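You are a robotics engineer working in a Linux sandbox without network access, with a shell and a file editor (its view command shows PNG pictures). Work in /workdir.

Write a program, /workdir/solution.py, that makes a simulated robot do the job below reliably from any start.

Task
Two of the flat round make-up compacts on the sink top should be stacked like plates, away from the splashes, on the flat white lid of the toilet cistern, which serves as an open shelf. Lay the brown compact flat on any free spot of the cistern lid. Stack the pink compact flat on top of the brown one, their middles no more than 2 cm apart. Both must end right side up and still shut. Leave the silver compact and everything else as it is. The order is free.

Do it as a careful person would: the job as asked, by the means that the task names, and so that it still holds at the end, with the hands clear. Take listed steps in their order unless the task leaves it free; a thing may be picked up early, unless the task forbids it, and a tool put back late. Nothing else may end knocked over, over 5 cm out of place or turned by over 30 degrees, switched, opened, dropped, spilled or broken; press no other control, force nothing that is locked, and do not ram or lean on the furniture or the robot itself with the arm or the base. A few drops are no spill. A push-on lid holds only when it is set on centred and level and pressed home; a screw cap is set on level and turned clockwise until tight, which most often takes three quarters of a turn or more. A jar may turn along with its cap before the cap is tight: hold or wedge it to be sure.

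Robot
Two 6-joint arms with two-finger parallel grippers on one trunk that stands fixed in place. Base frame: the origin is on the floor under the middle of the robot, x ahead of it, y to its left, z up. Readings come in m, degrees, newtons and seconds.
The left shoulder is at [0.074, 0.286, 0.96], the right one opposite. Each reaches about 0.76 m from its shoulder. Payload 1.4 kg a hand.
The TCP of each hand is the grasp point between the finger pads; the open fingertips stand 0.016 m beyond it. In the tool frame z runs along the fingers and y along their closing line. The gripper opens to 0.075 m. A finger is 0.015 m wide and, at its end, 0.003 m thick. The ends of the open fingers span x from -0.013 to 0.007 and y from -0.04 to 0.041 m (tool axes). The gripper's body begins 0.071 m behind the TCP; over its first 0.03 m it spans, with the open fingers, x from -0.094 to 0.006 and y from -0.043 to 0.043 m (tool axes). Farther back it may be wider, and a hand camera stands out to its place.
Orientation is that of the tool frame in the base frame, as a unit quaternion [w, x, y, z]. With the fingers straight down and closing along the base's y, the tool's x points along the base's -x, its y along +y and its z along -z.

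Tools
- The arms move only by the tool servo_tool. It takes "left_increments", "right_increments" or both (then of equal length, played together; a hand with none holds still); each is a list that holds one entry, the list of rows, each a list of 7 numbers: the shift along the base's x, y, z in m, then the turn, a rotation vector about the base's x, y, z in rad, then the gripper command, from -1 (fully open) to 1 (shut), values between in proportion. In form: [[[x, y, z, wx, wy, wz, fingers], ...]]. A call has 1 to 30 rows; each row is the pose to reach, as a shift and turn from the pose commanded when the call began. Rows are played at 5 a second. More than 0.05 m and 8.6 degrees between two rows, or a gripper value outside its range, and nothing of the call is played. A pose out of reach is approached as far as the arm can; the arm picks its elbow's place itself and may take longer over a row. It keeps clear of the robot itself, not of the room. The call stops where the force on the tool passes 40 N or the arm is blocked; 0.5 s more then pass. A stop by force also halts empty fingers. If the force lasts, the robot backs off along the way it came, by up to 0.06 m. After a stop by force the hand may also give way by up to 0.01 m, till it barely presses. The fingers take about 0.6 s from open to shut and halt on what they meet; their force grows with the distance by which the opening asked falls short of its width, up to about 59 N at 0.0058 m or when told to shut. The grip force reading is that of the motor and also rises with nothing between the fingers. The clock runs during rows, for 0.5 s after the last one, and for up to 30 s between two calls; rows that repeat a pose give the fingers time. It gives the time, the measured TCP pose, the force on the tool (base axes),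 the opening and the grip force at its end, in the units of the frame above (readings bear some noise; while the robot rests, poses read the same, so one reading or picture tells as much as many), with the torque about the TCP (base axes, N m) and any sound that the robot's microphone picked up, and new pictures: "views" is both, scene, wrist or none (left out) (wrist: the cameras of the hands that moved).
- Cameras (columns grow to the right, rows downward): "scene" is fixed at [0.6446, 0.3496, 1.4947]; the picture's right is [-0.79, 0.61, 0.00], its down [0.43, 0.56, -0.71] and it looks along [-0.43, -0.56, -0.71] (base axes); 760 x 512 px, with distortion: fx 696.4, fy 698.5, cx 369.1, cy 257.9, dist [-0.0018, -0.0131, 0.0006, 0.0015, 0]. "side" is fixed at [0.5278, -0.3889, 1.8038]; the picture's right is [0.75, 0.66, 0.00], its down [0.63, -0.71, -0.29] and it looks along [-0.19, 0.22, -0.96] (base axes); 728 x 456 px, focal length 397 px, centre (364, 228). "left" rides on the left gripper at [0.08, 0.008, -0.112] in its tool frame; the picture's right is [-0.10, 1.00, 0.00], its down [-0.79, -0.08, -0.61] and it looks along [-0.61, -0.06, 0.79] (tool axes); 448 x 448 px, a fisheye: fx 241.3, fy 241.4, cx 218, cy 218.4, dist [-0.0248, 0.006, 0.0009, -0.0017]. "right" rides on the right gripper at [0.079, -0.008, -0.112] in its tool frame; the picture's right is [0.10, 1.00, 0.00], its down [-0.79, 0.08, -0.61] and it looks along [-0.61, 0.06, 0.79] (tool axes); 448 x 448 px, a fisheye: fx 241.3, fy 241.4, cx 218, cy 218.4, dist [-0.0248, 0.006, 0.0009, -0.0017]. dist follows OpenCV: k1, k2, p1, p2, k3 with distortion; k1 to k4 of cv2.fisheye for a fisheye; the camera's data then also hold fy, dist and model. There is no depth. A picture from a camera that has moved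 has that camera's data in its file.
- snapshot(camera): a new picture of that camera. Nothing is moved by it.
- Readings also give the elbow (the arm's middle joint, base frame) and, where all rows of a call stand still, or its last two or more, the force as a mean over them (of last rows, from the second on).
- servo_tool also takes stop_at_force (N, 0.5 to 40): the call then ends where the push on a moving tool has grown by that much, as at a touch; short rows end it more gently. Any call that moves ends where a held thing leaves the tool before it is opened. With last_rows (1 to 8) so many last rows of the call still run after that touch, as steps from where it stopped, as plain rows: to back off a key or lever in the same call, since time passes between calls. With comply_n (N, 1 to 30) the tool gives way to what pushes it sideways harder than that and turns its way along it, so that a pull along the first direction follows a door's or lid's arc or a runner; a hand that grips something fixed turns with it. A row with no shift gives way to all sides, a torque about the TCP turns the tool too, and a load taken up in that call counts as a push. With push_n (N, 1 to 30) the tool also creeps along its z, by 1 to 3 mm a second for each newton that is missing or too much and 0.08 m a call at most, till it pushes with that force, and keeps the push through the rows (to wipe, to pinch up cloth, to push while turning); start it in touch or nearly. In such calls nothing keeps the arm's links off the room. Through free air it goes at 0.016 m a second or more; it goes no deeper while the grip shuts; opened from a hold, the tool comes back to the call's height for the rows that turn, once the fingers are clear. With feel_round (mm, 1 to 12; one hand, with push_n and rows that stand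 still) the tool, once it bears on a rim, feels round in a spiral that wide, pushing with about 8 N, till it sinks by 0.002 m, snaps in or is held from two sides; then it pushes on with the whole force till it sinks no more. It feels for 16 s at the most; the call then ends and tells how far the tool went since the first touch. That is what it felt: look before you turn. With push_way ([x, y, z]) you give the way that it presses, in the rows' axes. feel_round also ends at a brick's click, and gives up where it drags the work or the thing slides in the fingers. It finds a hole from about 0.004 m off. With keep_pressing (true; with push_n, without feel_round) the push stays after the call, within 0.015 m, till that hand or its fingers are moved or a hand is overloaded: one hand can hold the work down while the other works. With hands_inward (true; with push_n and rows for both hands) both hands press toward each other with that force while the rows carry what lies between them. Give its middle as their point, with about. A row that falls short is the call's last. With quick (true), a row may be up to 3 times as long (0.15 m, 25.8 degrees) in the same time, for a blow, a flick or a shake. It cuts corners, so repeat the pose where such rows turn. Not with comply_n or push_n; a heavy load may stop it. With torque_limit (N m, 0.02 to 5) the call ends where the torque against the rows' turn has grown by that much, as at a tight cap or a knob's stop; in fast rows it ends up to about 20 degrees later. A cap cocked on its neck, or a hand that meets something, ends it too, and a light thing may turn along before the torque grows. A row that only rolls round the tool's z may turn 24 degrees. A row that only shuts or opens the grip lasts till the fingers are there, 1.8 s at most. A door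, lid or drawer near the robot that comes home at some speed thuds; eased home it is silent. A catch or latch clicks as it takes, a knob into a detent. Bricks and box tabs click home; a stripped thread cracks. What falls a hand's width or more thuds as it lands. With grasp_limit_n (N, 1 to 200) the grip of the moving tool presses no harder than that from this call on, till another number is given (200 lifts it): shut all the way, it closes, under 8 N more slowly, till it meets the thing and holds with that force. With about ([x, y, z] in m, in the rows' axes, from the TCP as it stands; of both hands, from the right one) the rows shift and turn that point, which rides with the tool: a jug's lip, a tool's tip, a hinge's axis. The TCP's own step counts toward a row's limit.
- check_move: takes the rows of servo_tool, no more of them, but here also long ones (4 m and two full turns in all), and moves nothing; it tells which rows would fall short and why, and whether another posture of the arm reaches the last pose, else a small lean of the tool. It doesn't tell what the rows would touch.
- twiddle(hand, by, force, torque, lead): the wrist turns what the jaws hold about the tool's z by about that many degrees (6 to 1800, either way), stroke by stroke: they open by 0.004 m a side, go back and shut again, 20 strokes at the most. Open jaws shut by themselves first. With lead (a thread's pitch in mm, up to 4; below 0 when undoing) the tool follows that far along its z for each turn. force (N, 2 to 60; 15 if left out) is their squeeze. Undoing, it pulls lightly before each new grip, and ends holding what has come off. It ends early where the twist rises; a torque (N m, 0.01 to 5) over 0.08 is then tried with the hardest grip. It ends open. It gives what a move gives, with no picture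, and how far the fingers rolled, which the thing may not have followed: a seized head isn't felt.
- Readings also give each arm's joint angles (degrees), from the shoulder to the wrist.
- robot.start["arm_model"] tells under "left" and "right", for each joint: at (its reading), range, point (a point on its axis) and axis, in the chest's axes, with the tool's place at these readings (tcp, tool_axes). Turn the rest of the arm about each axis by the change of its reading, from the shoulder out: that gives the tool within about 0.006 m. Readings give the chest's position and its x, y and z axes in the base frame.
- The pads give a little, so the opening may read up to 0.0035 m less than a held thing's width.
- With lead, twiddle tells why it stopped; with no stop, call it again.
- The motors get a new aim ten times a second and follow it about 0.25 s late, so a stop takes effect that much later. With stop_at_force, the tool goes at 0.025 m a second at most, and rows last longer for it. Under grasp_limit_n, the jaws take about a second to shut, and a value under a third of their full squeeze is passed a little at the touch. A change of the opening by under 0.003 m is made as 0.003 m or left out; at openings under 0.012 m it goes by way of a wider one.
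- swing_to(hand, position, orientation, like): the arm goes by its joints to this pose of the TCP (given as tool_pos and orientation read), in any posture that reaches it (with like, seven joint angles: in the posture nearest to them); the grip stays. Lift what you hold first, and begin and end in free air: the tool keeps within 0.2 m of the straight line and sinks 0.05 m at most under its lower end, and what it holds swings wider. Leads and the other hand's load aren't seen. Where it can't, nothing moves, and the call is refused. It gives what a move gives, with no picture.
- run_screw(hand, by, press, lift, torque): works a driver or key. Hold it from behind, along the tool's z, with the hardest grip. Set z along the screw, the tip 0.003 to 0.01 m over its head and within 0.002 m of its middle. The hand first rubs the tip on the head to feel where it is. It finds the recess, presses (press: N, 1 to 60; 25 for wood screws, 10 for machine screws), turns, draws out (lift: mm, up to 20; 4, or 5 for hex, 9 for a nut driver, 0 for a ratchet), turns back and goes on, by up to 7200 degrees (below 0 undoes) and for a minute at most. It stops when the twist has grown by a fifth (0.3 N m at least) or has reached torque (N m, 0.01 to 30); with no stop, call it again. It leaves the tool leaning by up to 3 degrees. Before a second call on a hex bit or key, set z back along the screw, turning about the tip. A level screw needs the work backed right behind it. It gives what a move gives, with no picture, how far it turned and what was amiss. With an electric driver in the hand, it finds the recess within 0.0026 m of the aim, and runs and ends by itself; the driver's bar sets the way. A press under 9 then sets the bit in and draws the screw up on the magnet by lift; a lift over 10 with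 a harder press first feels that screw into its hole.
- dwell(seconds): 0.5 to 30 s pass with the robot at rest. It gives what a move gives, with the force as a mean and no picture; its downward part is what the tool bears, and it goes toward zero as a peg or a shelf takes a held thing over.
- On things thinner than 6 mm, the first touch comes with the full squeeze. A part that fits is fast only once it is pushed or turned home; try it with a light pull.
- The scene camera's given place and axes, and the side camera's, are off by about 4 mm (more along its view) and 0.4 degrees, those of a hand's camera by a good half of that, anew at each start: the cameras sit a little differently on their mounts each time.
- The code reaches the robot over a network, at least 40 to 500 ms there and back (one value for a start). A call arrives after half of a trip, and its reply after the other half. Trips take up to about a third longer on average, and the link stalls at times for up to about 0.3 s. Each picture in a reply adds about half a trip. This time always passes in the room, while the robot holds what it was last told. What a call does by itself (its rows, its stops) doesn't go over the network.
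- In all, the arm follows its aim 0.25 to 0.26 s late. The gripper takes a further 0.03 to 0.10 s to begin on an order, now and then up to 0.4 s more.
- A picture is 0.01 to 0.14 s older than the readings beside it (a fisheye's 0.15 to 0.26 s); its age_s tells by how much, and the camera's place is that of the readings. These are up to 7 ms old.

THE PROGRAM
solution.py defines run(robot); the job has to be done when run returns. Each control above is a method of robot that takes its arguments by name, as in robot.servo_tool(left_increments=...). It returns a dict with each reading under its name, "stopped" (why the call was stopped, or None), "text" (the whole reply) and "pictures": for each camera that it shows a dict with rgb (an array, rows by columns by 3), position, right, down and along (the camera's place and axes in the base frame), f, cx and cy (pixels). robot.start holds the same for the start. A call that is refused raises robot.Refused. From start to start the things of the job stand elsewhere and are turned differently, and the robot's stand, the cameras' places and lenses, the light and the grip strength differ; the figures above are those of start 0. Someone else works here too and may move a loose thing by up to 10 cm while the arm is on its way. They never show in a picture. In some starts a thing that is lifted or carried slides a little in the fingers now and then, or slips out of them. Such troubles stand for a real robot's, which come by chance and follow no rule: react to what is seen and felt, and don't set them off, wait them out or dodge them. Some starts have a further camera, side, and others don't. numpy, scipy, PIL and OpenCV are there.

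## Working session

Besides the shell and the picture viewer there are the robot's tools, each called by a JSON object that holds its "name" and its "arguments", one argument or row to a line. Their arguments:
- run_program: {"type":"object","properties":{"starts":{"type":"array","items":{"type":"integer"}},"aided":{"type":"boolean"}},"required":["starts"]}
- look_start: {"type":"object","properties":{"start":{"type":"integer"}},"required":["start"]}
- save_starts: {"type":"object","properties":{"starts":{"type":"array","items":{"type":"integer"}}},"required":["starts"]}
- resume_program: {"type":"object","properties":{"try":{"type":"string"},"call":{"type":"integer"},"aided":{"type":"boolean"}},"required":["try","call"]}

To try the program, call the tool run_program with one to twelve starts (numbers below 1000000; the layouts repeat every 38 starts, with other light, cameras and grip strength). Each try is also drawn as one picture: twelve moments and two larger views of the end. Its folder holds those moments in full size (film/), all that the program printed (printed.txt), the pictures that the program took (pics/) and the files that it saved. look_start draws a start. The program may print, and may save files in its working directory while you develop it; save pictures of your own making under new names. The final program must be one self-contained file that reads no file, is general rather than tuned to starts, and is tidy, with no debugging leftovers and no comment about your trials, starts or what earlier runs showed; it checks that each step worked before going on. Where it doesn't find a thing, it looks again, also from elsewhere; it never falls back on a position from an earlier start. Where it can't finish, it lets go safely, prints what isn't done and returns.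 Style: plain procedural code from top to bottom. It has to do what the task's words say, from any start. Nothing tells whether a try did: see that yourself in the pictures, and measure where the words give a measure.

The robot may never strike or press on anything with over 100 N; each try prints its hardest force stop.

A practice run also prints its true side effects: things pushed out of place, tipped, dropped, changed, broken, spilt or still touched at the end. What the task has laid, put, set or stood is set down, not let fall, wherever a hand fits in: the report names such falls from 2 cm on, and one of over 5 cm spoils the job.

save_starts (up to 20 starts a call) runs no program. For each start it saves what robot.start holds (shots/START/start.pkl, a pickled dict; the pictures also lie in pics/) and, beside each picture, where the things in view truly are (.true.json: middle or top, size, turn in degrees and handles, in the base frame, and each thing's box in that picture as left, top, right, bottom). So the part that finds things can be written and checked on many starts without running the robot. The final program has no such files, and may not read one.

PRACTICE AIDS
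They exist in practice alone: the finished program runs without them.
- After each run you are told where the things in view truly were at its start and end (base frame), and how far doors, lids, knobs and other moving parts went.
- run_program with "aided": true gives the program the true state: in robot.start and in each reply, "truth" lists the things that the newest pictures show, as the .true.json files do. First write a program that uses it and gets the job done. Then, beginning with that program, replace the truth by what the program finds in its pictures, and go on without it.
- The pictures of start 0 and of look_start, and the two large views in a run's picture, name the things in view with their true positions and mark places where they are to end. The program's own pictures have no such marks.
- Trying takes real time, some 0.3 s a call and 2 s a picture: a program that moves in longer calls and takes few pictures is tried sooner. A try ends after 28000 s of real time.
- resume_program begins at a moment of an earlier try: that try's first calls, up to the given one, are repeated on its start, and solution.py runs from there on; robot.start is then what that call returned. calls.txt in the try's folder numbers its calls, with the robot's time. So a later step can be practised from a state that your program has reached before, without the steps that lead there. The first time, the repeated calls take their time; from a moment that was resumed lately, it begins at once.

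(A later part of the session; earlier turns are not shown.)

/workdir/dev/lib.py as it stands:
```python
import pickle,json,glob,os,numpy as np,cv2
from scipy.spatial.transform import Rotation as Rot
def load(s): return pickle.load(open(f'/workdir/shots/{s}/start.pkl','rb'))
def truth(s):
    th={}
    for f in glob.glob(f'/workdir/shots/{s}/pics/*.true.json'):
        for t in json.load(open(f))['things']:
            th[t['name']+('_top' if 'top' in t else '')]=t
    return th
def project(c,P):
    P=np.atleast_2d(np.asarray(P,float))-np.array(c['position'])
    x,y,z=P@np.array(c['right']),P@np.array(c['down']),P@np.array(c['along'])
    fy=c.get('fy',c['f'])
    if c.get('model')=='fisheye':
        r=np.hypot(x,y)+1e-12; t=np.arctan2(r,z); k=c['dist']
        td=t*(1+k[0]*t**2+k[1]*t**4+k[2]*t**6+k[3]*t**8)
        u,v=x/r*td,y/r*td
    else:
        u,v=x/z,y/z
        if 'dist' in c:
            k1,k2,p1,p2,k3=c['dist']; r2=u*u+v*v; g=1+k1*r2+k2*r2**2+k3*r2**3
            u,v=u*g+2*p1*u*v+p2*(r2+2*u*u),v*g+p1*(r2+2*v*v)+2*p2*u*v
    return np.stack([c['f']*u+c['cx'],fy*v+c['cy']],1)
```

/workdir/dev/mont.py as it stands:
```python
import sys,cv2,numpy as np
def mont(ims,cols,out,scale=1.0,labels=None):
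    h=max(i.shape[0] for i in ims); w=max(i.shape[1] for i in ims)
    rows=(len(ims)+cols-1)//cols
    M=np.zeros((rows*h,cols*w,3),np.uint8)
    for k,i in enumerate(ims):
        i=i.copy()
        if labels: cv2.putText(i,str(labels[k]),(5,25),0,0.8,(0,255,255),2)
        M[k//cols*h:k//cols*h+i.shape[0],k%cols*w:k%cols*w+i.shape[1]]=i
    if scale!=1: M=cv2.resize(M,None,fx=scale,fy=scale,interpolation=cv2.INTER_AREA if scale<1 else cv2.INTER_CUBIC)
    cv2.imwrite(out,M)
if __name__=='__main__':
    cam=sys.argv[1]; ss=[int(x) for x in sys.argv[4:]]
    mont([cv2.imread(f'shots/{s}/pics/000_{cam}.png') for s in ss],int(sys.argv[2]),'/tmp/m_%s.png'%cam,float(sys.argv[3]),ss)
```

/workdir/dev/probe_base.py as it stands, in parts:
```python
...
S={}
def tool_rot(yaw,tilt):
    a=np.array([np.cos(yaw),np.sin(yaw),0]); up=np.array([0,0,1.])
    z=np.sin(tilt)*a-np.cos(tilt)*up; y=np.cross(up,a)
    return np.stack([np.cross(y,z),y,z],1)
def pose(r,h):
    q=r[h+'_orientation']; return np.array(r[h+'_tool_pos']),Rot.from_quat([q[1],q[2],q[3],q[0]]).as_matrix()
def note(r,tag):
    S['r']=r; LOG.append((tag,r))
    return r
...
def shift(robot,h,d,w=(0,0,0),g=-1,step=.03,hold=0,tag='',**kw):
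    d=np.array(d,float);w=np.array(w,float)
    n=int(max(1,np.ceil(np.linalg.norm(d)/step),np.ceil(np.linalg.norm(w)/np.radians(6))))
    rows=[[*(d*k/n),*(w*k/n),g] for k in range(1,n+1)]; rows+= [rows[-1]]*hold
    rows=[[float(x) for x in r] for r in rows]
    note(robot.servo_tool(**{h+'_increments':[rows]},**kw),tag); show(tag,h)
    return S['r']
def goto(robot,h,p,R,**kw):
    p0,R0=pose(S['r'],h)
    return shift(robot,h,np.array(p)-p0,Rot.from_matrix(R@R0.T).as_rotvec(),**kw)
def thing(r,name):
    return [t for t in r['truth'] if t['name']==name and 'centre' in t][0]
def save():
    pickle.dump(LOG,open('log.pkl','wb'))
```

{"name": "run_program", "arguments": {
  "starts": [0],
  "aided": true
}}

```text
start 0: the program ran to its end; ended at 47 s after 46 calls; force stops 0; side effects: none; picture: runs/003_start0/film.png
truly, at the start (base frame, m): bronzer compact middle [0.357, 0.008, 0.849], turned 89.0 degrees; cistern lid top [0.374, -0.401, 0.745], turned -94.0 degrees; blush compact middle [0.455, 0.011, 0.849], turned -76.0 degrees; bronzer compact lid middle [0.357, 0.008, 0.859], turned to -0.0 degrees (shut 0.0, open 115.0); blush compact lid middle [0.455, 0.011, 0.859], turned to -0.0 degrees (shut 0.0, open 115.0); air freshener can button middle [0.353, -0.507, 0.968], slid to -0.0 (shut 0.0, open 0.004); air freshener can middle [0.353, -0.507, 0.853], turned -135.0 degrees; cistern lid middle [0.374, -0.401, 0.725], turned -94.0 degrees; flush lever middle [0.287, -0.235, 0.671], turned to -0.0 degrees (shut 0.0, open 28.0); wipes canister lid middle [0.332, -0.592, 0.953], turned to -0.0 degrees (shut 0.0, open 120.0); wipes canister middle [0.337, -0.592, 0.846], turned -120.0 degrees; small hairbrush middle [0.679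, 0.017, 0.901], turned -97.0 degrees; travel spray middle [0.675, 0.022, 0.876], turned -94.0 degrees; clear toiletry case lid middle [0.695, 0.024, 0.967], turned to -0.0 degrees (shut 0.0, open 95.0); toilet lid middle [0.238, -0.403, 0.627], turned to 97.5 degrees (shut 0.0, open 98.0); toilet seat middle [0.219, -0.402, 0.626], turned to 97.0 degrees (shut 0.0, open 97.0)
truly, at the end (base frame, m): bronzer compact middle [0.357, 0.008, 0.849], turned 89.0 degrees; cistern lid top [0.374, -0.401, 0.745], turned -94.0 degrees; blush compact middle [0.455, 0.011, 0.849], turned -76.0 degrees; bronzer compact lid middle [0.357, 0.008, 0.859], turned to -0.0 degrees (shut 0.0, open 115.0); blush compact lid middle [0.455, 0.011, 0.859], turned to -0.0 degrees (shut 0.0, open 115.0); eye shadow compact lid middle [0.408, 0.51, 0.859], turned to -0.0 degrees (shut 0.0, open 115.0); eye shadow compact middle [0.408, 0.51, 0.849], turned -90.0 degrees; flush lever middle [0.287, -0.235, 0.671], turned to -0.0 degrees (shut 0.0, open 28.0); travel spray middle [0.675, 0.022, 0.876], turned -94.0 degrees; small hairbrush middle [0.679, 0.017, 0.901], turned -97.0 degrees; shower curtain middle [0.272, 0.651, 1.049], its own corners [[-0.031, 0.652, 0.171], [0.605, 0.637, 0.171], [0.58, 0.677, 1.93], [0.0, 0.717, 1.93]], 3% lying open; clear toiletry case middle [0.696, 0.002, 0.907], turned -94.0 degrees; clear toiletry case lid middle [0.695, 0.024, 0.967], turned to -0.0 degrees (shut 0.0, open 95.0); pop-up stopper middle [0.545, 0.25, 0.734], slid to 0.0 (shut 0.0, open 0.012); toothbrush case middle [0.711, 0.021, 0.889], turned -94.0 degrees; travel toothpaste middle [0.709, 0.024, 0.925], turned -94.0 degrees
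truly, parts that move: bronzer compact lid turns from 0 (shut) to 115 (open) degrees: -0 at the start, -0 to -0 on the way, -0 at the end; blush compact lid turns from 0 (shut) to 115 (open) degrees: -0 at the start, -0 to -0 on the way, -0 at the end; air freshener can button slides from 0 (shut) to 4 (open) mm: -0 at the start, -0 to -0 on the way, -0 at the end; flush lever turns from 0 (shut) to 28 (open) degrees: -0 at the start, -0 to -0 on the way, -0 at the end; wipes canister lid turns from 0 (shut) to 120 (open) degrees: -0 at the start, -0 to -0 on the way, -0 at the end; clear toiletry case lid turns from 0 (shut) to 95 (open) degrees: -0 at the start, -0 to -0 on the way, -0 at the end; toilet lid turns from 0 (shut) to 98 (open) degrees: 97.5 at the start, 97.5 to 97.5 on the way, 97.5 at the end; toilet seat turns from 0 (shut) to 97 (open) degrees: 97 at the start, 97 to 97 on the way, 97 at the end
me': 'bronzer compact lid', 'centre': [0.357, 0.008, 0.859], 'handles': [[0.394, 0.008, 0.859]], 'moves': 'turns', 'axis': [-0.01, -1.0, 0.0], 'pivot': [0.322, 0.008, 0.856], 'now': -0.0, 'shut_open': [0.0, 115.0]}, {'name': 'blush compact lid', 'centre': [0.455, 0.011, 0.859], 'handles': [[0.419, 0.002, 0.859]], 'moves': 'turns', 'axis': [-0.25, 0.97, 0.0], 'pivot': [0.489, 0.02, 0.856], 'now': -0.0, 'shut_open': [0.0, 115.0]}, {'name': 'eye shadow compact lid', 'centre': [0.408, 0.51, 0.859], 'handles': [[0.371, 0.51, 0.859]], 'moves': 'turns', 'axis': [0.0, 1.0, 0.0], 'pivot': [0.443, 0.51, 0.856], 'now': -0.0, 'shut_open': [0.0, 115.0]}, {'name': 'eye shadow compact', 'centre': [0.408, 0.51, 0.849], 'size': [0.07, 0.07, 0.011], 'yaw': -90.0, 'tilt': 0, 'foot_top_z': [0.844, 0.855]}, {'name': 'flush lever', 'centre': [0.287, -0.235, 0.671], 'handles': [[0.276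, -0.195, 0.676]], 'moves': 'turns', 'axis': [-1.0, 0.07, 0.0], 'pivot': [0.288, -0.234, 0.672], 'now': -0.0, 'shut_open': [0.0, 28.0]}, {'name': 'travel spray', 'centre': [0.675, 0.022, 0.876], 'size': [0.142, 0.026, 0.026], 'yaw': -94.0, 'tilt': 15, 'foot_top_z': [0.86, 0.892]}, {'name': 'small hairbrush', 'centre': [0.679, 0.017, 0.901], 'size': [0.16, 0.023, 0.029], 'yaw': -97.0, 'tilt': 34, 'foot_top_z': [0.873, 0.928]}, {'name': 'shower curtain', 'centre': [0.272, 0.651, 1.049], 'corners': [[0.605, 0.637, 0.171], [0.595, 0.664, 1.238], [-0.013, 0.717, 1.448], [-0.031, 0.652, 0.171]], 'top_z': 1.93, 'own_corners': [[-0.031, 0.652, 0.171], [0.605, 0.637, 0.171], [0.58, 0.677, 1.93], [0.0, 0.717, 1.93]], 'lies_open': 0.03}, {'name': 'clear toiletry case', 'centre': [0.696, 0.002, 0.907], 'size': [0.246, 0.09, 0.095], 'yaw': -94.0, 'tilt': 0, 'foot_top_z': [0.86, 0.955]}, {'name': 'clear toiletry case lid', 'centre': [0.695, 0.024, 0.967], 'handles': [[0.649, 0.025, 0.949]], 'moves': 'turns', 'axis': [0.07, 1.0, 0.0], 'pivot': [0.731, 0.019, 0.957], 'now': -0.0, 'shut_open': [0.0, 95.0]}, {'name': 'pop-up stopper', 'centre': [0.545, 0.25, 0.734], 'moves': 'slides', 'axis': [0.0, 0.0, -1.0], 'now': 0.0, 'shut_open': [0.0, 0.012]}, {'name': 'toothbrush case', 'centre': [0.711, 0.021, 0.889], 'size': [0.16, 0.032, 0.05], 'yaw': -94.0, 'tilt': 0, 'foot_top_z': [0.864, 0.914]}, {'name': 'travel toothpaste', 'centre': [0.709, 0.024, 0.925], 'size': [0.145, 0.026, 0.022], 'yaw': -94.0, 'tilt': 0, 'foot_top_z': [0.914, 0.936]}], 'pictures': {}}
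dict_keys(['stopped', 'text', 'taken', 'truth', 'pictures'])
```

```bash
cd /workdir; ls runs/003_start0 runs/003_start0/pics; cut -c1-420 runs/003_start0/printed.txt | head -90; python3 - <<'E'
import sys; sys.path.insert(0,'dev')
from mont import mont
import glob,cv2
f=sorted(glob.glob('runs/003_start0/pics/*right.png'))
mont([cv2.imread(x) for x in f],4,'/tmp/a.png',1,[x[-13:] for x in f])
E
```

```text
runs/003_start0:
calls.txt
film
film.png
log.pkl
pics
printed.txt
solution.py

runs/003_start0/pics:
000_left.json
000_left.png
000_right.json
000_right.png
000_scene.json
000_scene.png
000_side.json
000_side.png
002_right.json
002_right.png
002_scene.json
002_scene.png
003_right.json
003_right.png
004_right.json
004_right.png
004_scene.json
004_scene.png
005_right.json
005_right.png
048_right.json
048_right.png
049_right.json
049_right.png
050_right.json
050_right.png
053_side.json
053_side.png
<class 'list'> [{'name': 'bronzer compact', 'centre': [0.357, 0.008, 0.849], 'size': [0.07, 0.07, 0.011], 'yaw': 89.0, 'tilt': 0, 'foot_top_z': [0.844, 0.855]}, {'name': 'cistern lid', 'top': [0.374, -0.401, 0.745], 'size': [0.44, 0.17], 'yaw': -94.0}, {'name': 'blush compact', 'centre': [0.455, 0.011, 0.849], 'si
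left away t 2.5 p [0.2727 0.3002 1.0274] tilt 0.34 yaw -0.11 roll 0.34 F [3.0, -1.1, 1.5] w 0.075 0.1 stop None
hover t 4.7 p [ 0.3195 -0.0117  0.9645] tilt 30.18 yaw 29.61 roll 0.79 F [-0.2, -0.9, 2.4] w 0.075 0.0 stop None
t: 4.7
left_tool_pos: [0.2726, 0.3002, 1.0275]
left_orientation: [0.003, 0.0, 1.0, 0.003]
left_contact_force: [2.0, 0.0, 0.4]
left_moment: [0.08, -0.04, 0.04]
left_width: 0.075
left_finger_force: 0.1
left_joint angles: [0.2, -3.0, 0.0, 96.6, 85.9, 90.3, 0.2]
left_elbow: [0.066, 0.3001, 1.2239]
right_tool_pos: [0.3195, -0.0117, 0.9645]
right_orientation: [0.25, -0.245, 0.934, 0.073]
right_contact_force: [-0.2, -0.9, 2.4]
right_moment: [0.03, 0.07, -0.02]
right_width: 0.075
right_finger_force: 0.0
right_joint angles: [50.0, 8.2, 0.0, 101.5, 41.5, 99.5, 18.2]
right_elbow: [0.0971, -0.2559, 1.2212]
right joints allow a turn about the tool's z of: [100.0, -140.0]
chest position: [-0.0001, -0.0001, 0.9602]
chest axes: [[1.0, 0.0, 0.0], [0.0, 1.0, 0.0], [0.0, 0.0, 1.0]]
hover2 t 5.8 p [ 0.322  -0.0136  0.9587] tilt 29.54 yaw 30.23 roll -0.43 F [-3.9, -4.9, -1.8] w 0.075 0.1 stop None
hover3 t 7.2 p [3.427e-01 7.000e-04 9.068e-01] tilt 30.56 yaw 30.10 roll -0.29 F [-1.2, 0.5, 2.5] w 0.075 0.1 stop None
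hover4 t 8.2 p [ 0.3396 -0.0034  0.8988] tilt 29.87 yaw 29.98 roll -0.08 F [-0.1, 2.6, 0.8] w 0.075 0.1 stop None
step 0 1 t 9.2 p [ 0.3406 -0.0042  0.8986] tilt 29.82 yaw 29.82 roll -0.15 F [-1.2, -1.5, -0.1] w 0.075 0.1 stop None
step 0 1 t 10.1 p [ 0.3418 -0.005   0.8982] tilt 29.82 yaw 29.82 roll -0.15 F [-4.2, -2.9, -0.2] w 0.075 0.0 stop None
step 0 1 t 10.9 p [ 0.3433 -0.004   0.899 ] tilt 29.87 yaw 29.87 roll -0.05 F [-3.1, -2.3, -0.4] w 0.075 0.2 stop None
step 0 1 t 11.8 p [ 0.3451 -0.0051  0.8982] tilt 29.82 yaw 29.82 roll -0.15 F [-4.0, -3.0, -0.3] w 0.075 0.0 stop None
step 0 1 t 12.7 p [ 0.3483 -0.0037  0.8994] tilt 30.12 yaw 29.78 roll 0.03 F [-2.0, -2.1, -1.2] w 0.075 0.1 stop None
step 0 1 t 13.6 p [ 0.3493 -0.004   0.8997] tilt 30.12 yaw 29.78 roll 0.03 F [-2.8, -3.4, -1.3] w 0.075 0.0 stop None
step 0 -1 t 14.4 p [ 0.3491 -0.0037  0.8998] tilt 30.23 yaw 29.77 roll 0.00 F [-2.8, -2.3, -0.3] w 0.075 0.0 stop None
step 0 -1 t 15.3 p [ 0.3484 -0.003   0.8999] tilt 30.22 yaw 29.88 roll -0.03 F [-3.5, -2.5, -0.5] w 0.075 0.0 stop None
step 0 -1 t 16.2 p [ 0.3477 -0.0026  0.9   ] tilt 30.11 yaw 29.99 roll -0.03 F [1.4, 0.8, 1.2] w 0.075 0.1 stop None
step 0 -1 t 17.1 p [ 0.3457 -0.002   0.8987] tilt 29.88 yaw 30.22 roll -0.03 F [1.2, 1.4, 0.7] w 0.075 0.0 stop None
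step 0 -1 t 18.0 p [ 0.3442 -0.0027  0.8974] tilt 29.74 yaw 30.20 roll -0.11 F [3.0, 2.0, 0.8] w 0.075 0.1 stop None
step 0 -1 t 18.9 p [ 0.3412 -0.0039  0.8948] tilt 29.22 yaw 30.25 roll -0.22 F [2.6, 2.2, 0.5] w 0.075 0.0 stop None
step 1 1 t 19.8 p [ 0.3395 -0.0021  0.8947] tilt 29.22 yaw 30.25 roll -0.22 F [1.3, 0.5, -0.5] w 0.075 0.0 stop None
step 1 1 t 20.6 p [ 0.3386 -0.0012  0.8948] tilt 29.36 yaw 30.27 roll -0.15 F [0.6, -1.5, -1.7] w 0.075 0.1 stop None
step 1 1 t 21.5 p [0.3395 0.001  0.8973] tilt 29.63 yaw 30.32 roll -0.10 F [-1.8, -2.9, -1.4] w 0.075 0.1 stop None
step 1 1 t 22.4 p [0.3396 0.0028 0.8987] tilt 29.76 yaw 30.34 roll -0.03 F [-2.1, -3.4, -0.7] w 0.075 0.0 stop None
step 1 1 t 23.3 p [0.3397 0.005  0.8998] tilt 30.01 yaw 30.24 roll 0.05 F [-1.8, -3.3, -0.4] w 0.075 0.0 stop None
step 1 1 t 24.2 p [0.3393 0.0071 0.9003] tilt 30.02 yaw 30.14 roll 0.08 F [-1.6, -4.0, -1.4] w 0.075 0.0 stop None
step 1 -1 t 25.1 p [0.3398 0.0066 0.9004] tilt 30.02 yaw 30.14 roll 0.08 F [-1.4, -1.4, 0.2] w 0.075 0.0 stop None
step 1 -1 t 25.9 p [0.3398 0.0063 0.9004] tilt 30.03 yaw 30.03 roll 0.11 F [0.6, 0.8, 1.1] w 0.075 0.0 stop None
step 1 -1 t 26.8 p [0.3398 0.0045 0.8992] tilt 29.87 yaw 29.98 roll -0.08 F [0.1, 2.1, 0.4] w 0.075 0.0 stop None
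step 1 -1 t 27.7 p [0.3392 0.0034 0.898 ] tilt 29.59 yaw 29.94 roll -0.12 F [1.3, 3.3, -0.4] w 0.075 0.0 stop None
step 1 -1 t 28.6 p [3.388e-01 1.000e-04 8.955e-01] tilt 29.19 yaw 29.88 roll -0.24 F [1.9, 3.5, 1.0] w 0.075 0.2 stop None
step 1 -1 t 29.5 p [ 0.3378 -0.0023  0.895 ] tilt 29.05 yaw 29.86 roll -0.32 F [2.9, 4.0, -0.2] w 0.075 0.1 stop None
step 2 1 t 30.4 p [ 0.3383 -0.0027  0.8953] tilt 29.17 yaw 29.74 roll -0.32 F [0.4, 1.8, -0.2] w 0.075 0.0 stop None
step 2 1 t 31.2 p [ 0.338  -0.0033  0.8958] tilt 29.02 yaw 29.83 roll -0.43 F [-0.6, 0.2, -2.1] w 0.075 0.0 stop None
step 2 1 t 32.2 p [ 0.3376 -0.0035  0.8973] tilt 29.02 yaw 29.83 roll -0.43 F [-3.2, -2.7, -2.0] w 0.075 0.0 stop None
step 2 1 t 33.1 p [ 0.3384 -0.0029  0.8996] tilt 29.17 yaw 29.74 roll -0.32 F [-0.4, 0.1, -1.2] w 0.075 0.1 stop None
step 2 1 t 34.0 p [ 0.3375 -0.0039  0.9006] tilt 28.87 yaw 29.67 roll -0.47 F [-1.2, -0.8, -4.6] w 0.075 0.2 stop None
step 2 1 t 34.9 p [ 0.3376 -0.0037  0.9025] tilt 28.87 yaw 29.67 roll -0.47 F [-2.9, -3.0, -2.9] w 0.075 0.1 stop None
step 2 -1 t 35.7 p [ 0.3379 -0.0035  0.9029] tilt 29.02 yaw 29.83 roll -0.43 F [-0.3, 1.7, -0.4] w 0.075 0.1 stop None
step 2 -1 t 36.6 p [ 0.3385 -0.0028  0.9032] tilt 29.17 yaw 29.74 roll -0.32 F [1.7, 1.8, -0.2] w 0.075 0.1 stop None
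step 2 -1 t 37.5 p [ 0.3386 -0.0025  0.9018] tilt 29.41 yaw 29.75 roll -0.27 F [-0.2, 0.8, 0.4] w 0.075 0.1 stop None
step 2 -1 t 38.4 p [ 0.3389 -0.0023  0.9009] tilt 29.58 yaw 29.70 roll -0.17 F [-0.9, -0.8, 0.0] w 0.075 0.0 stop None
step 2 -1 t 39.3 p [ 0.3397 -0.0017  0.9007] tilt 29.82 yaw 29.71 roll -0.12 F [0.8, 1.7, 1.3] w 0.075 0.1 stop None
step 2 -1 t 40.2 p [ 0.3395 -0.0019  0.8994] tilt 29.93 yaw 29.70 roll -0.15 F [0.1, 1.9, 1.1] w 0.075 0.1 stop None
shut t 42.2 p [ 0.3392 -0.0021  0.8979] tilt 29.87 yaw 29.98 roll -0.08 F [0.7, 1.9, 0.0] w 0.0 41.0 stop None
half t 44.2 p [ 0.3392 -0.0022  0.8978] tilt 29.87 yaw 29.98 roll -0.08 F [1.0, 1.8, 0.8] w 0.038 0.0 stop None
open t 46.2 p [ 0.3392 -0.0023  0.8977] tilt 29.87 yaw 29.98 roll -0.08 F [0.6, 1.7, 1.3] w 0.075 0.1 stop None
{'stopped': None, 'text': "right hand would fall short: row 1 (row 1: the arm can't take that pose from this posture; short by 0.211 m and 0.0 degrees; no clear posture reaches the last pose from here)", 'right hand would fall short': "row 1 (row 1: the arm can't take that pose from this posture; short by 0.211 m and 0.0 degrees; no clear posture reaches the last pose from here)", 'truth': [{'name': 'bronzer compact'
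dict_keys(['stopped', 'text', 'taken', 'truth', 'pictures'])
```

View /tmp/a.png

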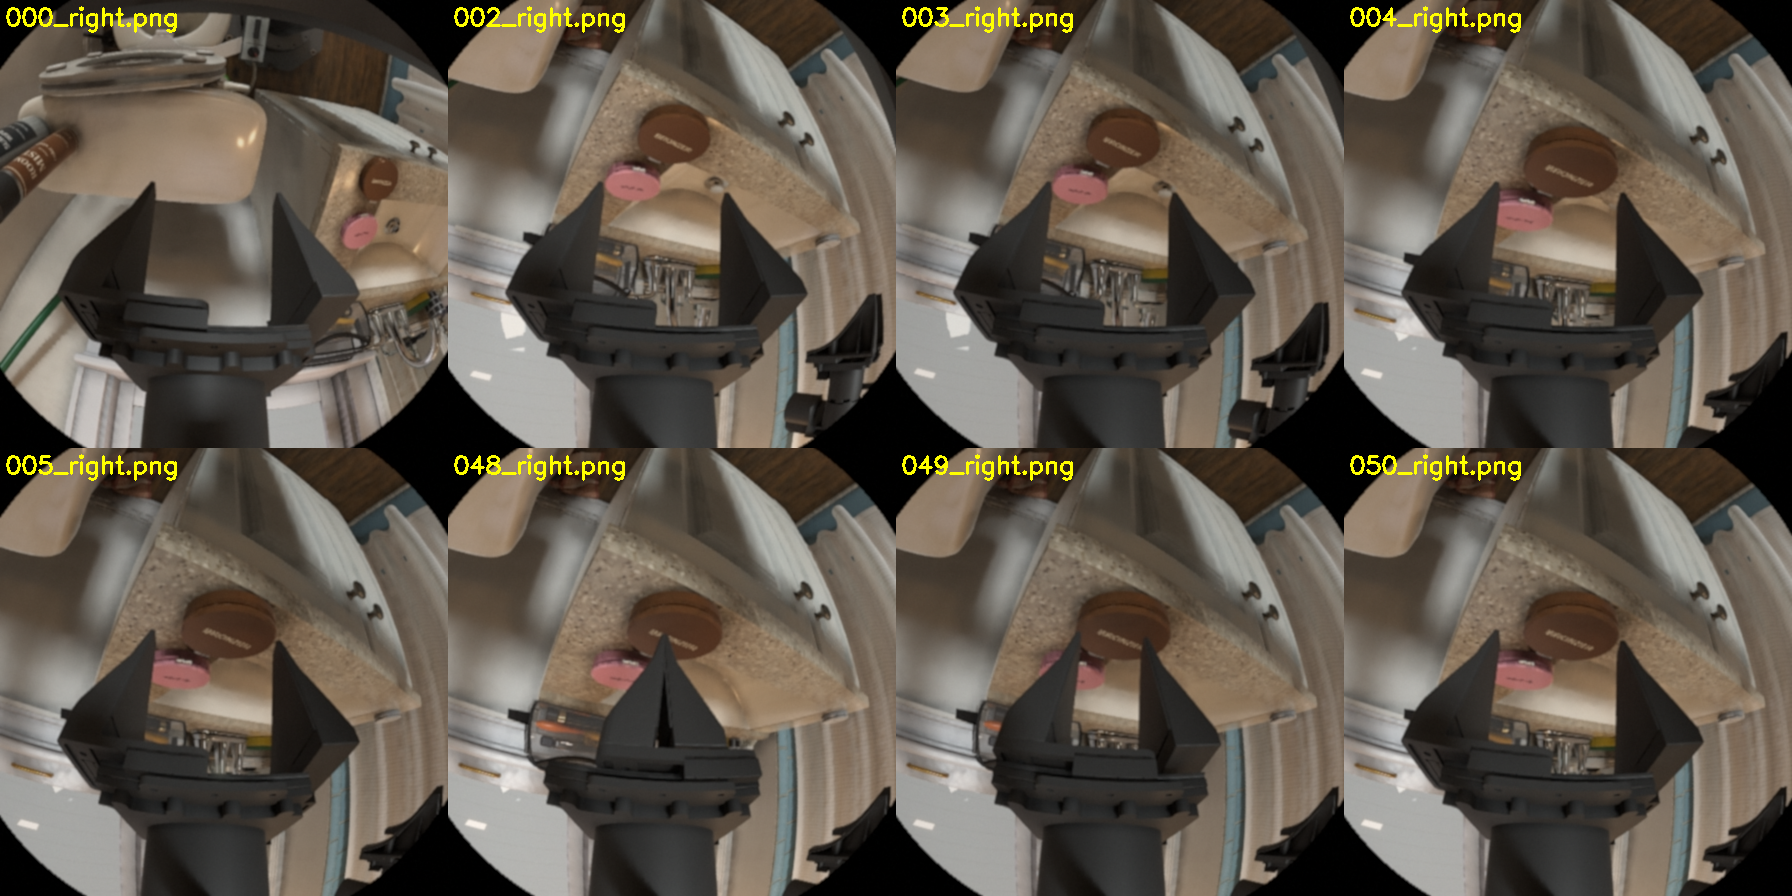

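```bash
cd /workdir; cat > dev/t3.py <<'E'
import sys; sys.path.insert(0,'dev')
from lib import *
from mont import mont
from probe_base import pose
L=pickle.load(open('runs/003_start0/log.pkl','rb'))
ims=[]
for tag,r in L:
    if tag in('hover','hover4'):
        c=r['pictures']['right']; k=4
        im=cv2.resize(c['rgb'][70:270,120:340,::-1],None,fx=k,fy=k,interpolation=cv2.INTER_CUBIC)
        a=np.linspace(0,6.283,60)
        def dr(P,col):
            for u in project(c,P): cv2.circle(im,(int((u[0]-120+.5)*k),int((u[1]-70+.5)*k)),1,col,-1)
        for b in ([.357,.008],[.455,.011]):
            for z in(.844,.864): dr(np.stack([b[0]+.035*np.cos(a),b[1]+.035*np.sin(a),0*a+z],1),(0,255,0))
        p,R=pose(r,'right')
        dr([p+R@[x,y,z] for x in(-.013,0,.007) for y in(-.0375,.0375) for z in(0,.016)],(0,0,255))
        ims.append(im)
        print(R.T@(c['position']-p),R.T@c['right'],R.T@c['along'])
mont(ims,2,'/tmp/a.png')
for tag,r in L: print(tag,r['right_joint angles'])
E
python3 dev/t3.py
```

```text
[ 0.07967606 -0.00731715 -0.11123904] [9.86824577e-02 9.95106944e-01 3.34467362e-04] [-0.61026389  0.06015492  0.78992953]
[ 0.07983271 -0.00715623 -0.11121303] [9.73870826e-02 9.95228328e-01 7.68795392e-04] [-0.61010571  0.05908267  0.79004756]
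start [12.0, 7.8, 0.0, 89.0, 82.9, 89.6, 11.9]
left away [12.0, 7.8, 0.0, 89.0, 82.9, 89.6, 11.9]
hover [50.0, 8.2, 0.0, 101.5, 41.5, 99.5, 18.2]
hover2 [49.9, 9.2, 0.0, 101.5, 41.4, 99.9, 17.2]
hover3 [49.0, 15.9, 0.0, 105.6, 29.4, 99.7, 16.4]
hover4 [48.7, 15.8, 0.0, 107.4, 28.3, 99.3, 16.4]
step 0 1 [48.6, 15.8, 0.0, 107.4, 28.3, 99.2, 16.3]
step 0 1 [48.3, 15.9, 0.0, 107.3, 28.3, 99.1, 16.1]
step 0 1 [48.2, 16.1, 0.0, 107.0, 28.3, 99.1, 16.1]
step 0 1 [47.9, 16.3, 0.0, 106.9, 28.2, 99.0, 15.8]
step 0 1 [47.7, 16.7, 0.0, 106.2, 28.2, 98.9, 15.6]
step 0 1 [47.5, 16.8, 0.0, 106.0, 28.2, 98.8, 15.5]
step 0 -1 [47.6, 16.8, 0.0, 106.0, 28.2, 98.8, 15.5]
step 0 -1 [47.8, 16.8, 0.0, 106.0, 28.3, 98.9, 15.6]
step 0 -1 [47.9, 16.8, 0.0, 106.0, 28.3, 98.9, 15.6]
step 0 -1 [48.1, 16.8, 0.0, 106.2, 28.4, 98.9, 15.7]
step 0 -1 [48.2, 16.7, 0.0, 106.5, 28.4, 98.9, 15.8]
step 0 -1 [48.4, 16.7, 0.0, 107.0, 28.3, 99.0, 15.9]
step 1 1 [48.8, 16.7, 0.0, 107.0, 28.3, 99.1, 16.2]
step 1 1 [49.0, 16.8, 0.0, 107.0, 28.4, 99.2, 16.4]
step 1 1 [49.1, 16.8, 0.0, 106.4, 28.6, 99.2, 16.5]
step 1 1 [49.3, 16.8, 0.0, 106.1, 28.6, 99.3, 16.7]
step 1 1 [49.5, 17.0, 0.0, 105.7, 28.8, 99.4, 16.9]
step 1 1 [49.8, 17.2, 0.0, 105.3, 29.0, 99.6, 17.1]
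step 1 -1 [49.7, 17.2, 0.0, 105.3, 28.9, 99.5, 17.1]
step 1 -1 [49.6, 17.1, 0.0, 105.3, 28.9, 99.5, 17.1]
step 1 -1 [49.5, 17.1, 0.0, 105.6, 28.9, 99.5, 17.1]
step 1 -1 [49.4, 17.1, 0.0, 105.8, 28.9, 99.5, 17.1]
step 1 -1 [49.2, 17.1, 0.0, 106.3, 28.9, 99.5, 17.0]
step 1 -1 [49.1, 16.6, 0.0, 106.9, 28.8, 99.5, 16.9]
step 2 1 [49.0, 16.6, 0.0, 106.9, 28.8, 99.5, 16.8]
step 2 1 [49.0, 16.5, 0.0, 106.9, 29.1, 99.5, 16.8]
step 2 1 [49.0, 16.3, 0.0, 106.9, 29.3, 99.5, 16.8]
step 2 1 [49.0, 16.3, 0.0, 106.4, 29.7, 99.5, 16.8]
step 2 1 [48.9, 16.1, 0.0, 106.2, 30.2, 99.5, 16.8]
step 2 1 [49.0, 16.0, 0.0, 105.9, 30.6, 99.5, 16.8]
step 2 -1 [48.9, 16.0, 0.0, 105.9, 30.6, 99.5, 16.8]
step 2 -1 [48.9, 16.0, 0.0, 105.9, 30.4, 99.5, 16.8]
step 2 -1 [48.9, 16.0, 0.0, 106.3, 29.8, 99.5, 16.8]
step 2 -1 [49.0, 16.0, 0.0, 106.5, 29.3, 99.5, 16.8]
step 2 -1 [49.0, 16.0, 0.0, 106.7, 28.9, 99.5, 16.8]
step 2 -1 [49.0, 16.0, 0.0, 107.0, 28.6, 99.5, 16.8]
shut [48.9, 16.0, 0.0, 107.4, 28.1, 99.4, 16.5]
half [48.9, 16.0, 0.0, 107.4, 28.1, 99.4, 16.5]
open [48.9, 16.0, 0.0, 107.4, 28.1, 99.4, 16.5]
```

View /tmp/a.png

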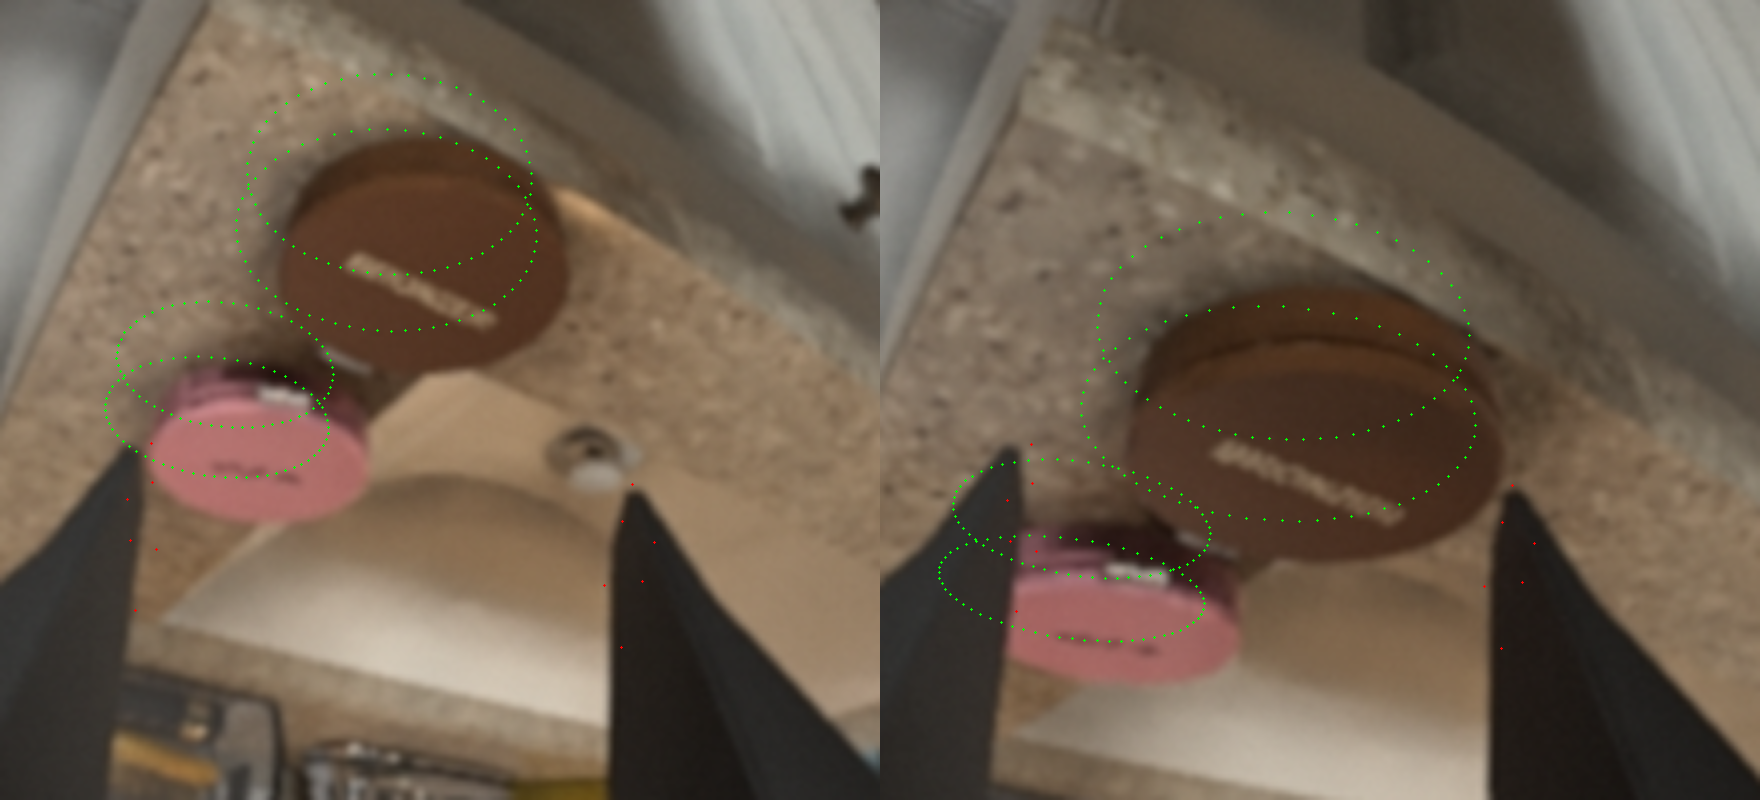

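```bash
cd /workdir
cat >> dev/probe_base.py <<'E'
BASE={'left':np.array([.06,.3,.96]),'right':np.array([.06,-.3,.96])}
def stretch(h,p,R):
    w=p+R@[-.0434,0,-.1666]-BASE[h]
    rad=np.array([w[0],w[1],0])/np.hypot(w[0],w[1]); side=np.array([-rad[1],rad[0],0])
    d=R[:,2]-side*(R[:,2]@side); d/=np.linalg.norm(d)
    return np.linalg.norm(w-.074*d-.02*rad)
def heading(h,p): return np.arctan2(p[1]-BASE[h][1],p[0]-BASE[h][0])
TIP=np.array([.003,0,.016])
def least_tilt(h,tip,yaw,lo=20):
    for t in range(lo,70):
        R=tool_rot(yaw,np.radians(t))
        if stretch(h,tip-R@TIP,R)<.505: return np.radians(t)
E
cp dev/probe_base.py solution.py; cat >> solution.py <<'E'
def run(robot):
    note(robot.start,'start')
    try:
        b=np.array(thing(robot.start,'bronzer compact')['centre']); c=np.array(thing(robot.start,'blush compact')['centre'])
        lid=np.array([t for t in robot.start['truth'] if 'top' in t][0]['top'])
        p,R=pose(S['r'],'left')
        goto(robot,'left',[.27,.30,1.03],R,tag='left away')
        up=np.array([0,0,1.])
        yaw=heading('right',b); a=np.array([np.cos(yaw),np.sin(yaw),0]); tip=np.array([b[0],b[1],.847]); R=tool_rot(yaw,least_tilt('right',tip,yaw))
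        goto(robot,'right',tip-R@TIP-.02*a+.12*up,R,tag='b high',views='wrist',hold=2)
        goto(robot,'right',tip-R@TIP-.02*a+.045*up,R,tag='b mid',views='wrist',hold=2)
        goto(robot,'right',tip-R@TIP-.02*a+.12*up,R,tag='b up')
        h='right' if np.linalg.norm((c-BASE['right'])[:2])<.70 else 'left'
        if h=='left': goto(robot,'right',[.3,-.25,1.02],tool_rot(0,.3),tag='right away')
        yaw=heading(h,c); a=np.array([np.cos(yaw),np.sin(yaw),0]); tip=np.array([c[0],c[1],.863])-.015*a; R=tool_rot(yaw,least_tilt(h,tip,yaw,30))
        goto(robot,h,tip-R@TIP-.06*a+.12*up,R,tag='p high',views='wrist',hold=2)
        goto(robot,h,tip-R@TIP-.02*a+.05*up,R,tag='p mid',views='wrist',hold=2)
        goto(robot,h,tip-R@TIP+.025*up,R,tag='p low',views='both',hold=2,g=1,grasp_limit_n=10)
        shift(robot,h,[0,0,-.05],g=1,step=.004,stop_at_force=6,tag='touch',views='both')
        print(S['r']['text'][:900])
        for k in range(2):
            shift(robot,h,[-.04,0,0],g=1,step=.005,push_n=4,push_way=[0,0,-1],tag='drag',views='both')
            print(thing(S['r'],'blush compact'))
        shift(robot,h,[0,0,.06],g=1,tag='up',views='wrist')
        print(thing(S['r'],'blush compact'))
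        shift(robot,h,[-.05,0,.06],g=-1,tag='up2')
        if h=='left': goto(robot,'left',[.27,.30,1.03],tool_rot(0,.1),tag='left away')
        R=tool_rot(np.radians(-30),np.radians(25))
        goto(robot,'right',lid+[0,.13,.22],R,tag='lid high',views='both',hold=2)
        goto(robot,'right',lid+[0,.13,.08],R,tag='lid low',views='both',hold=2)
    finally:
        save()
E
```

```text
(no output)
```

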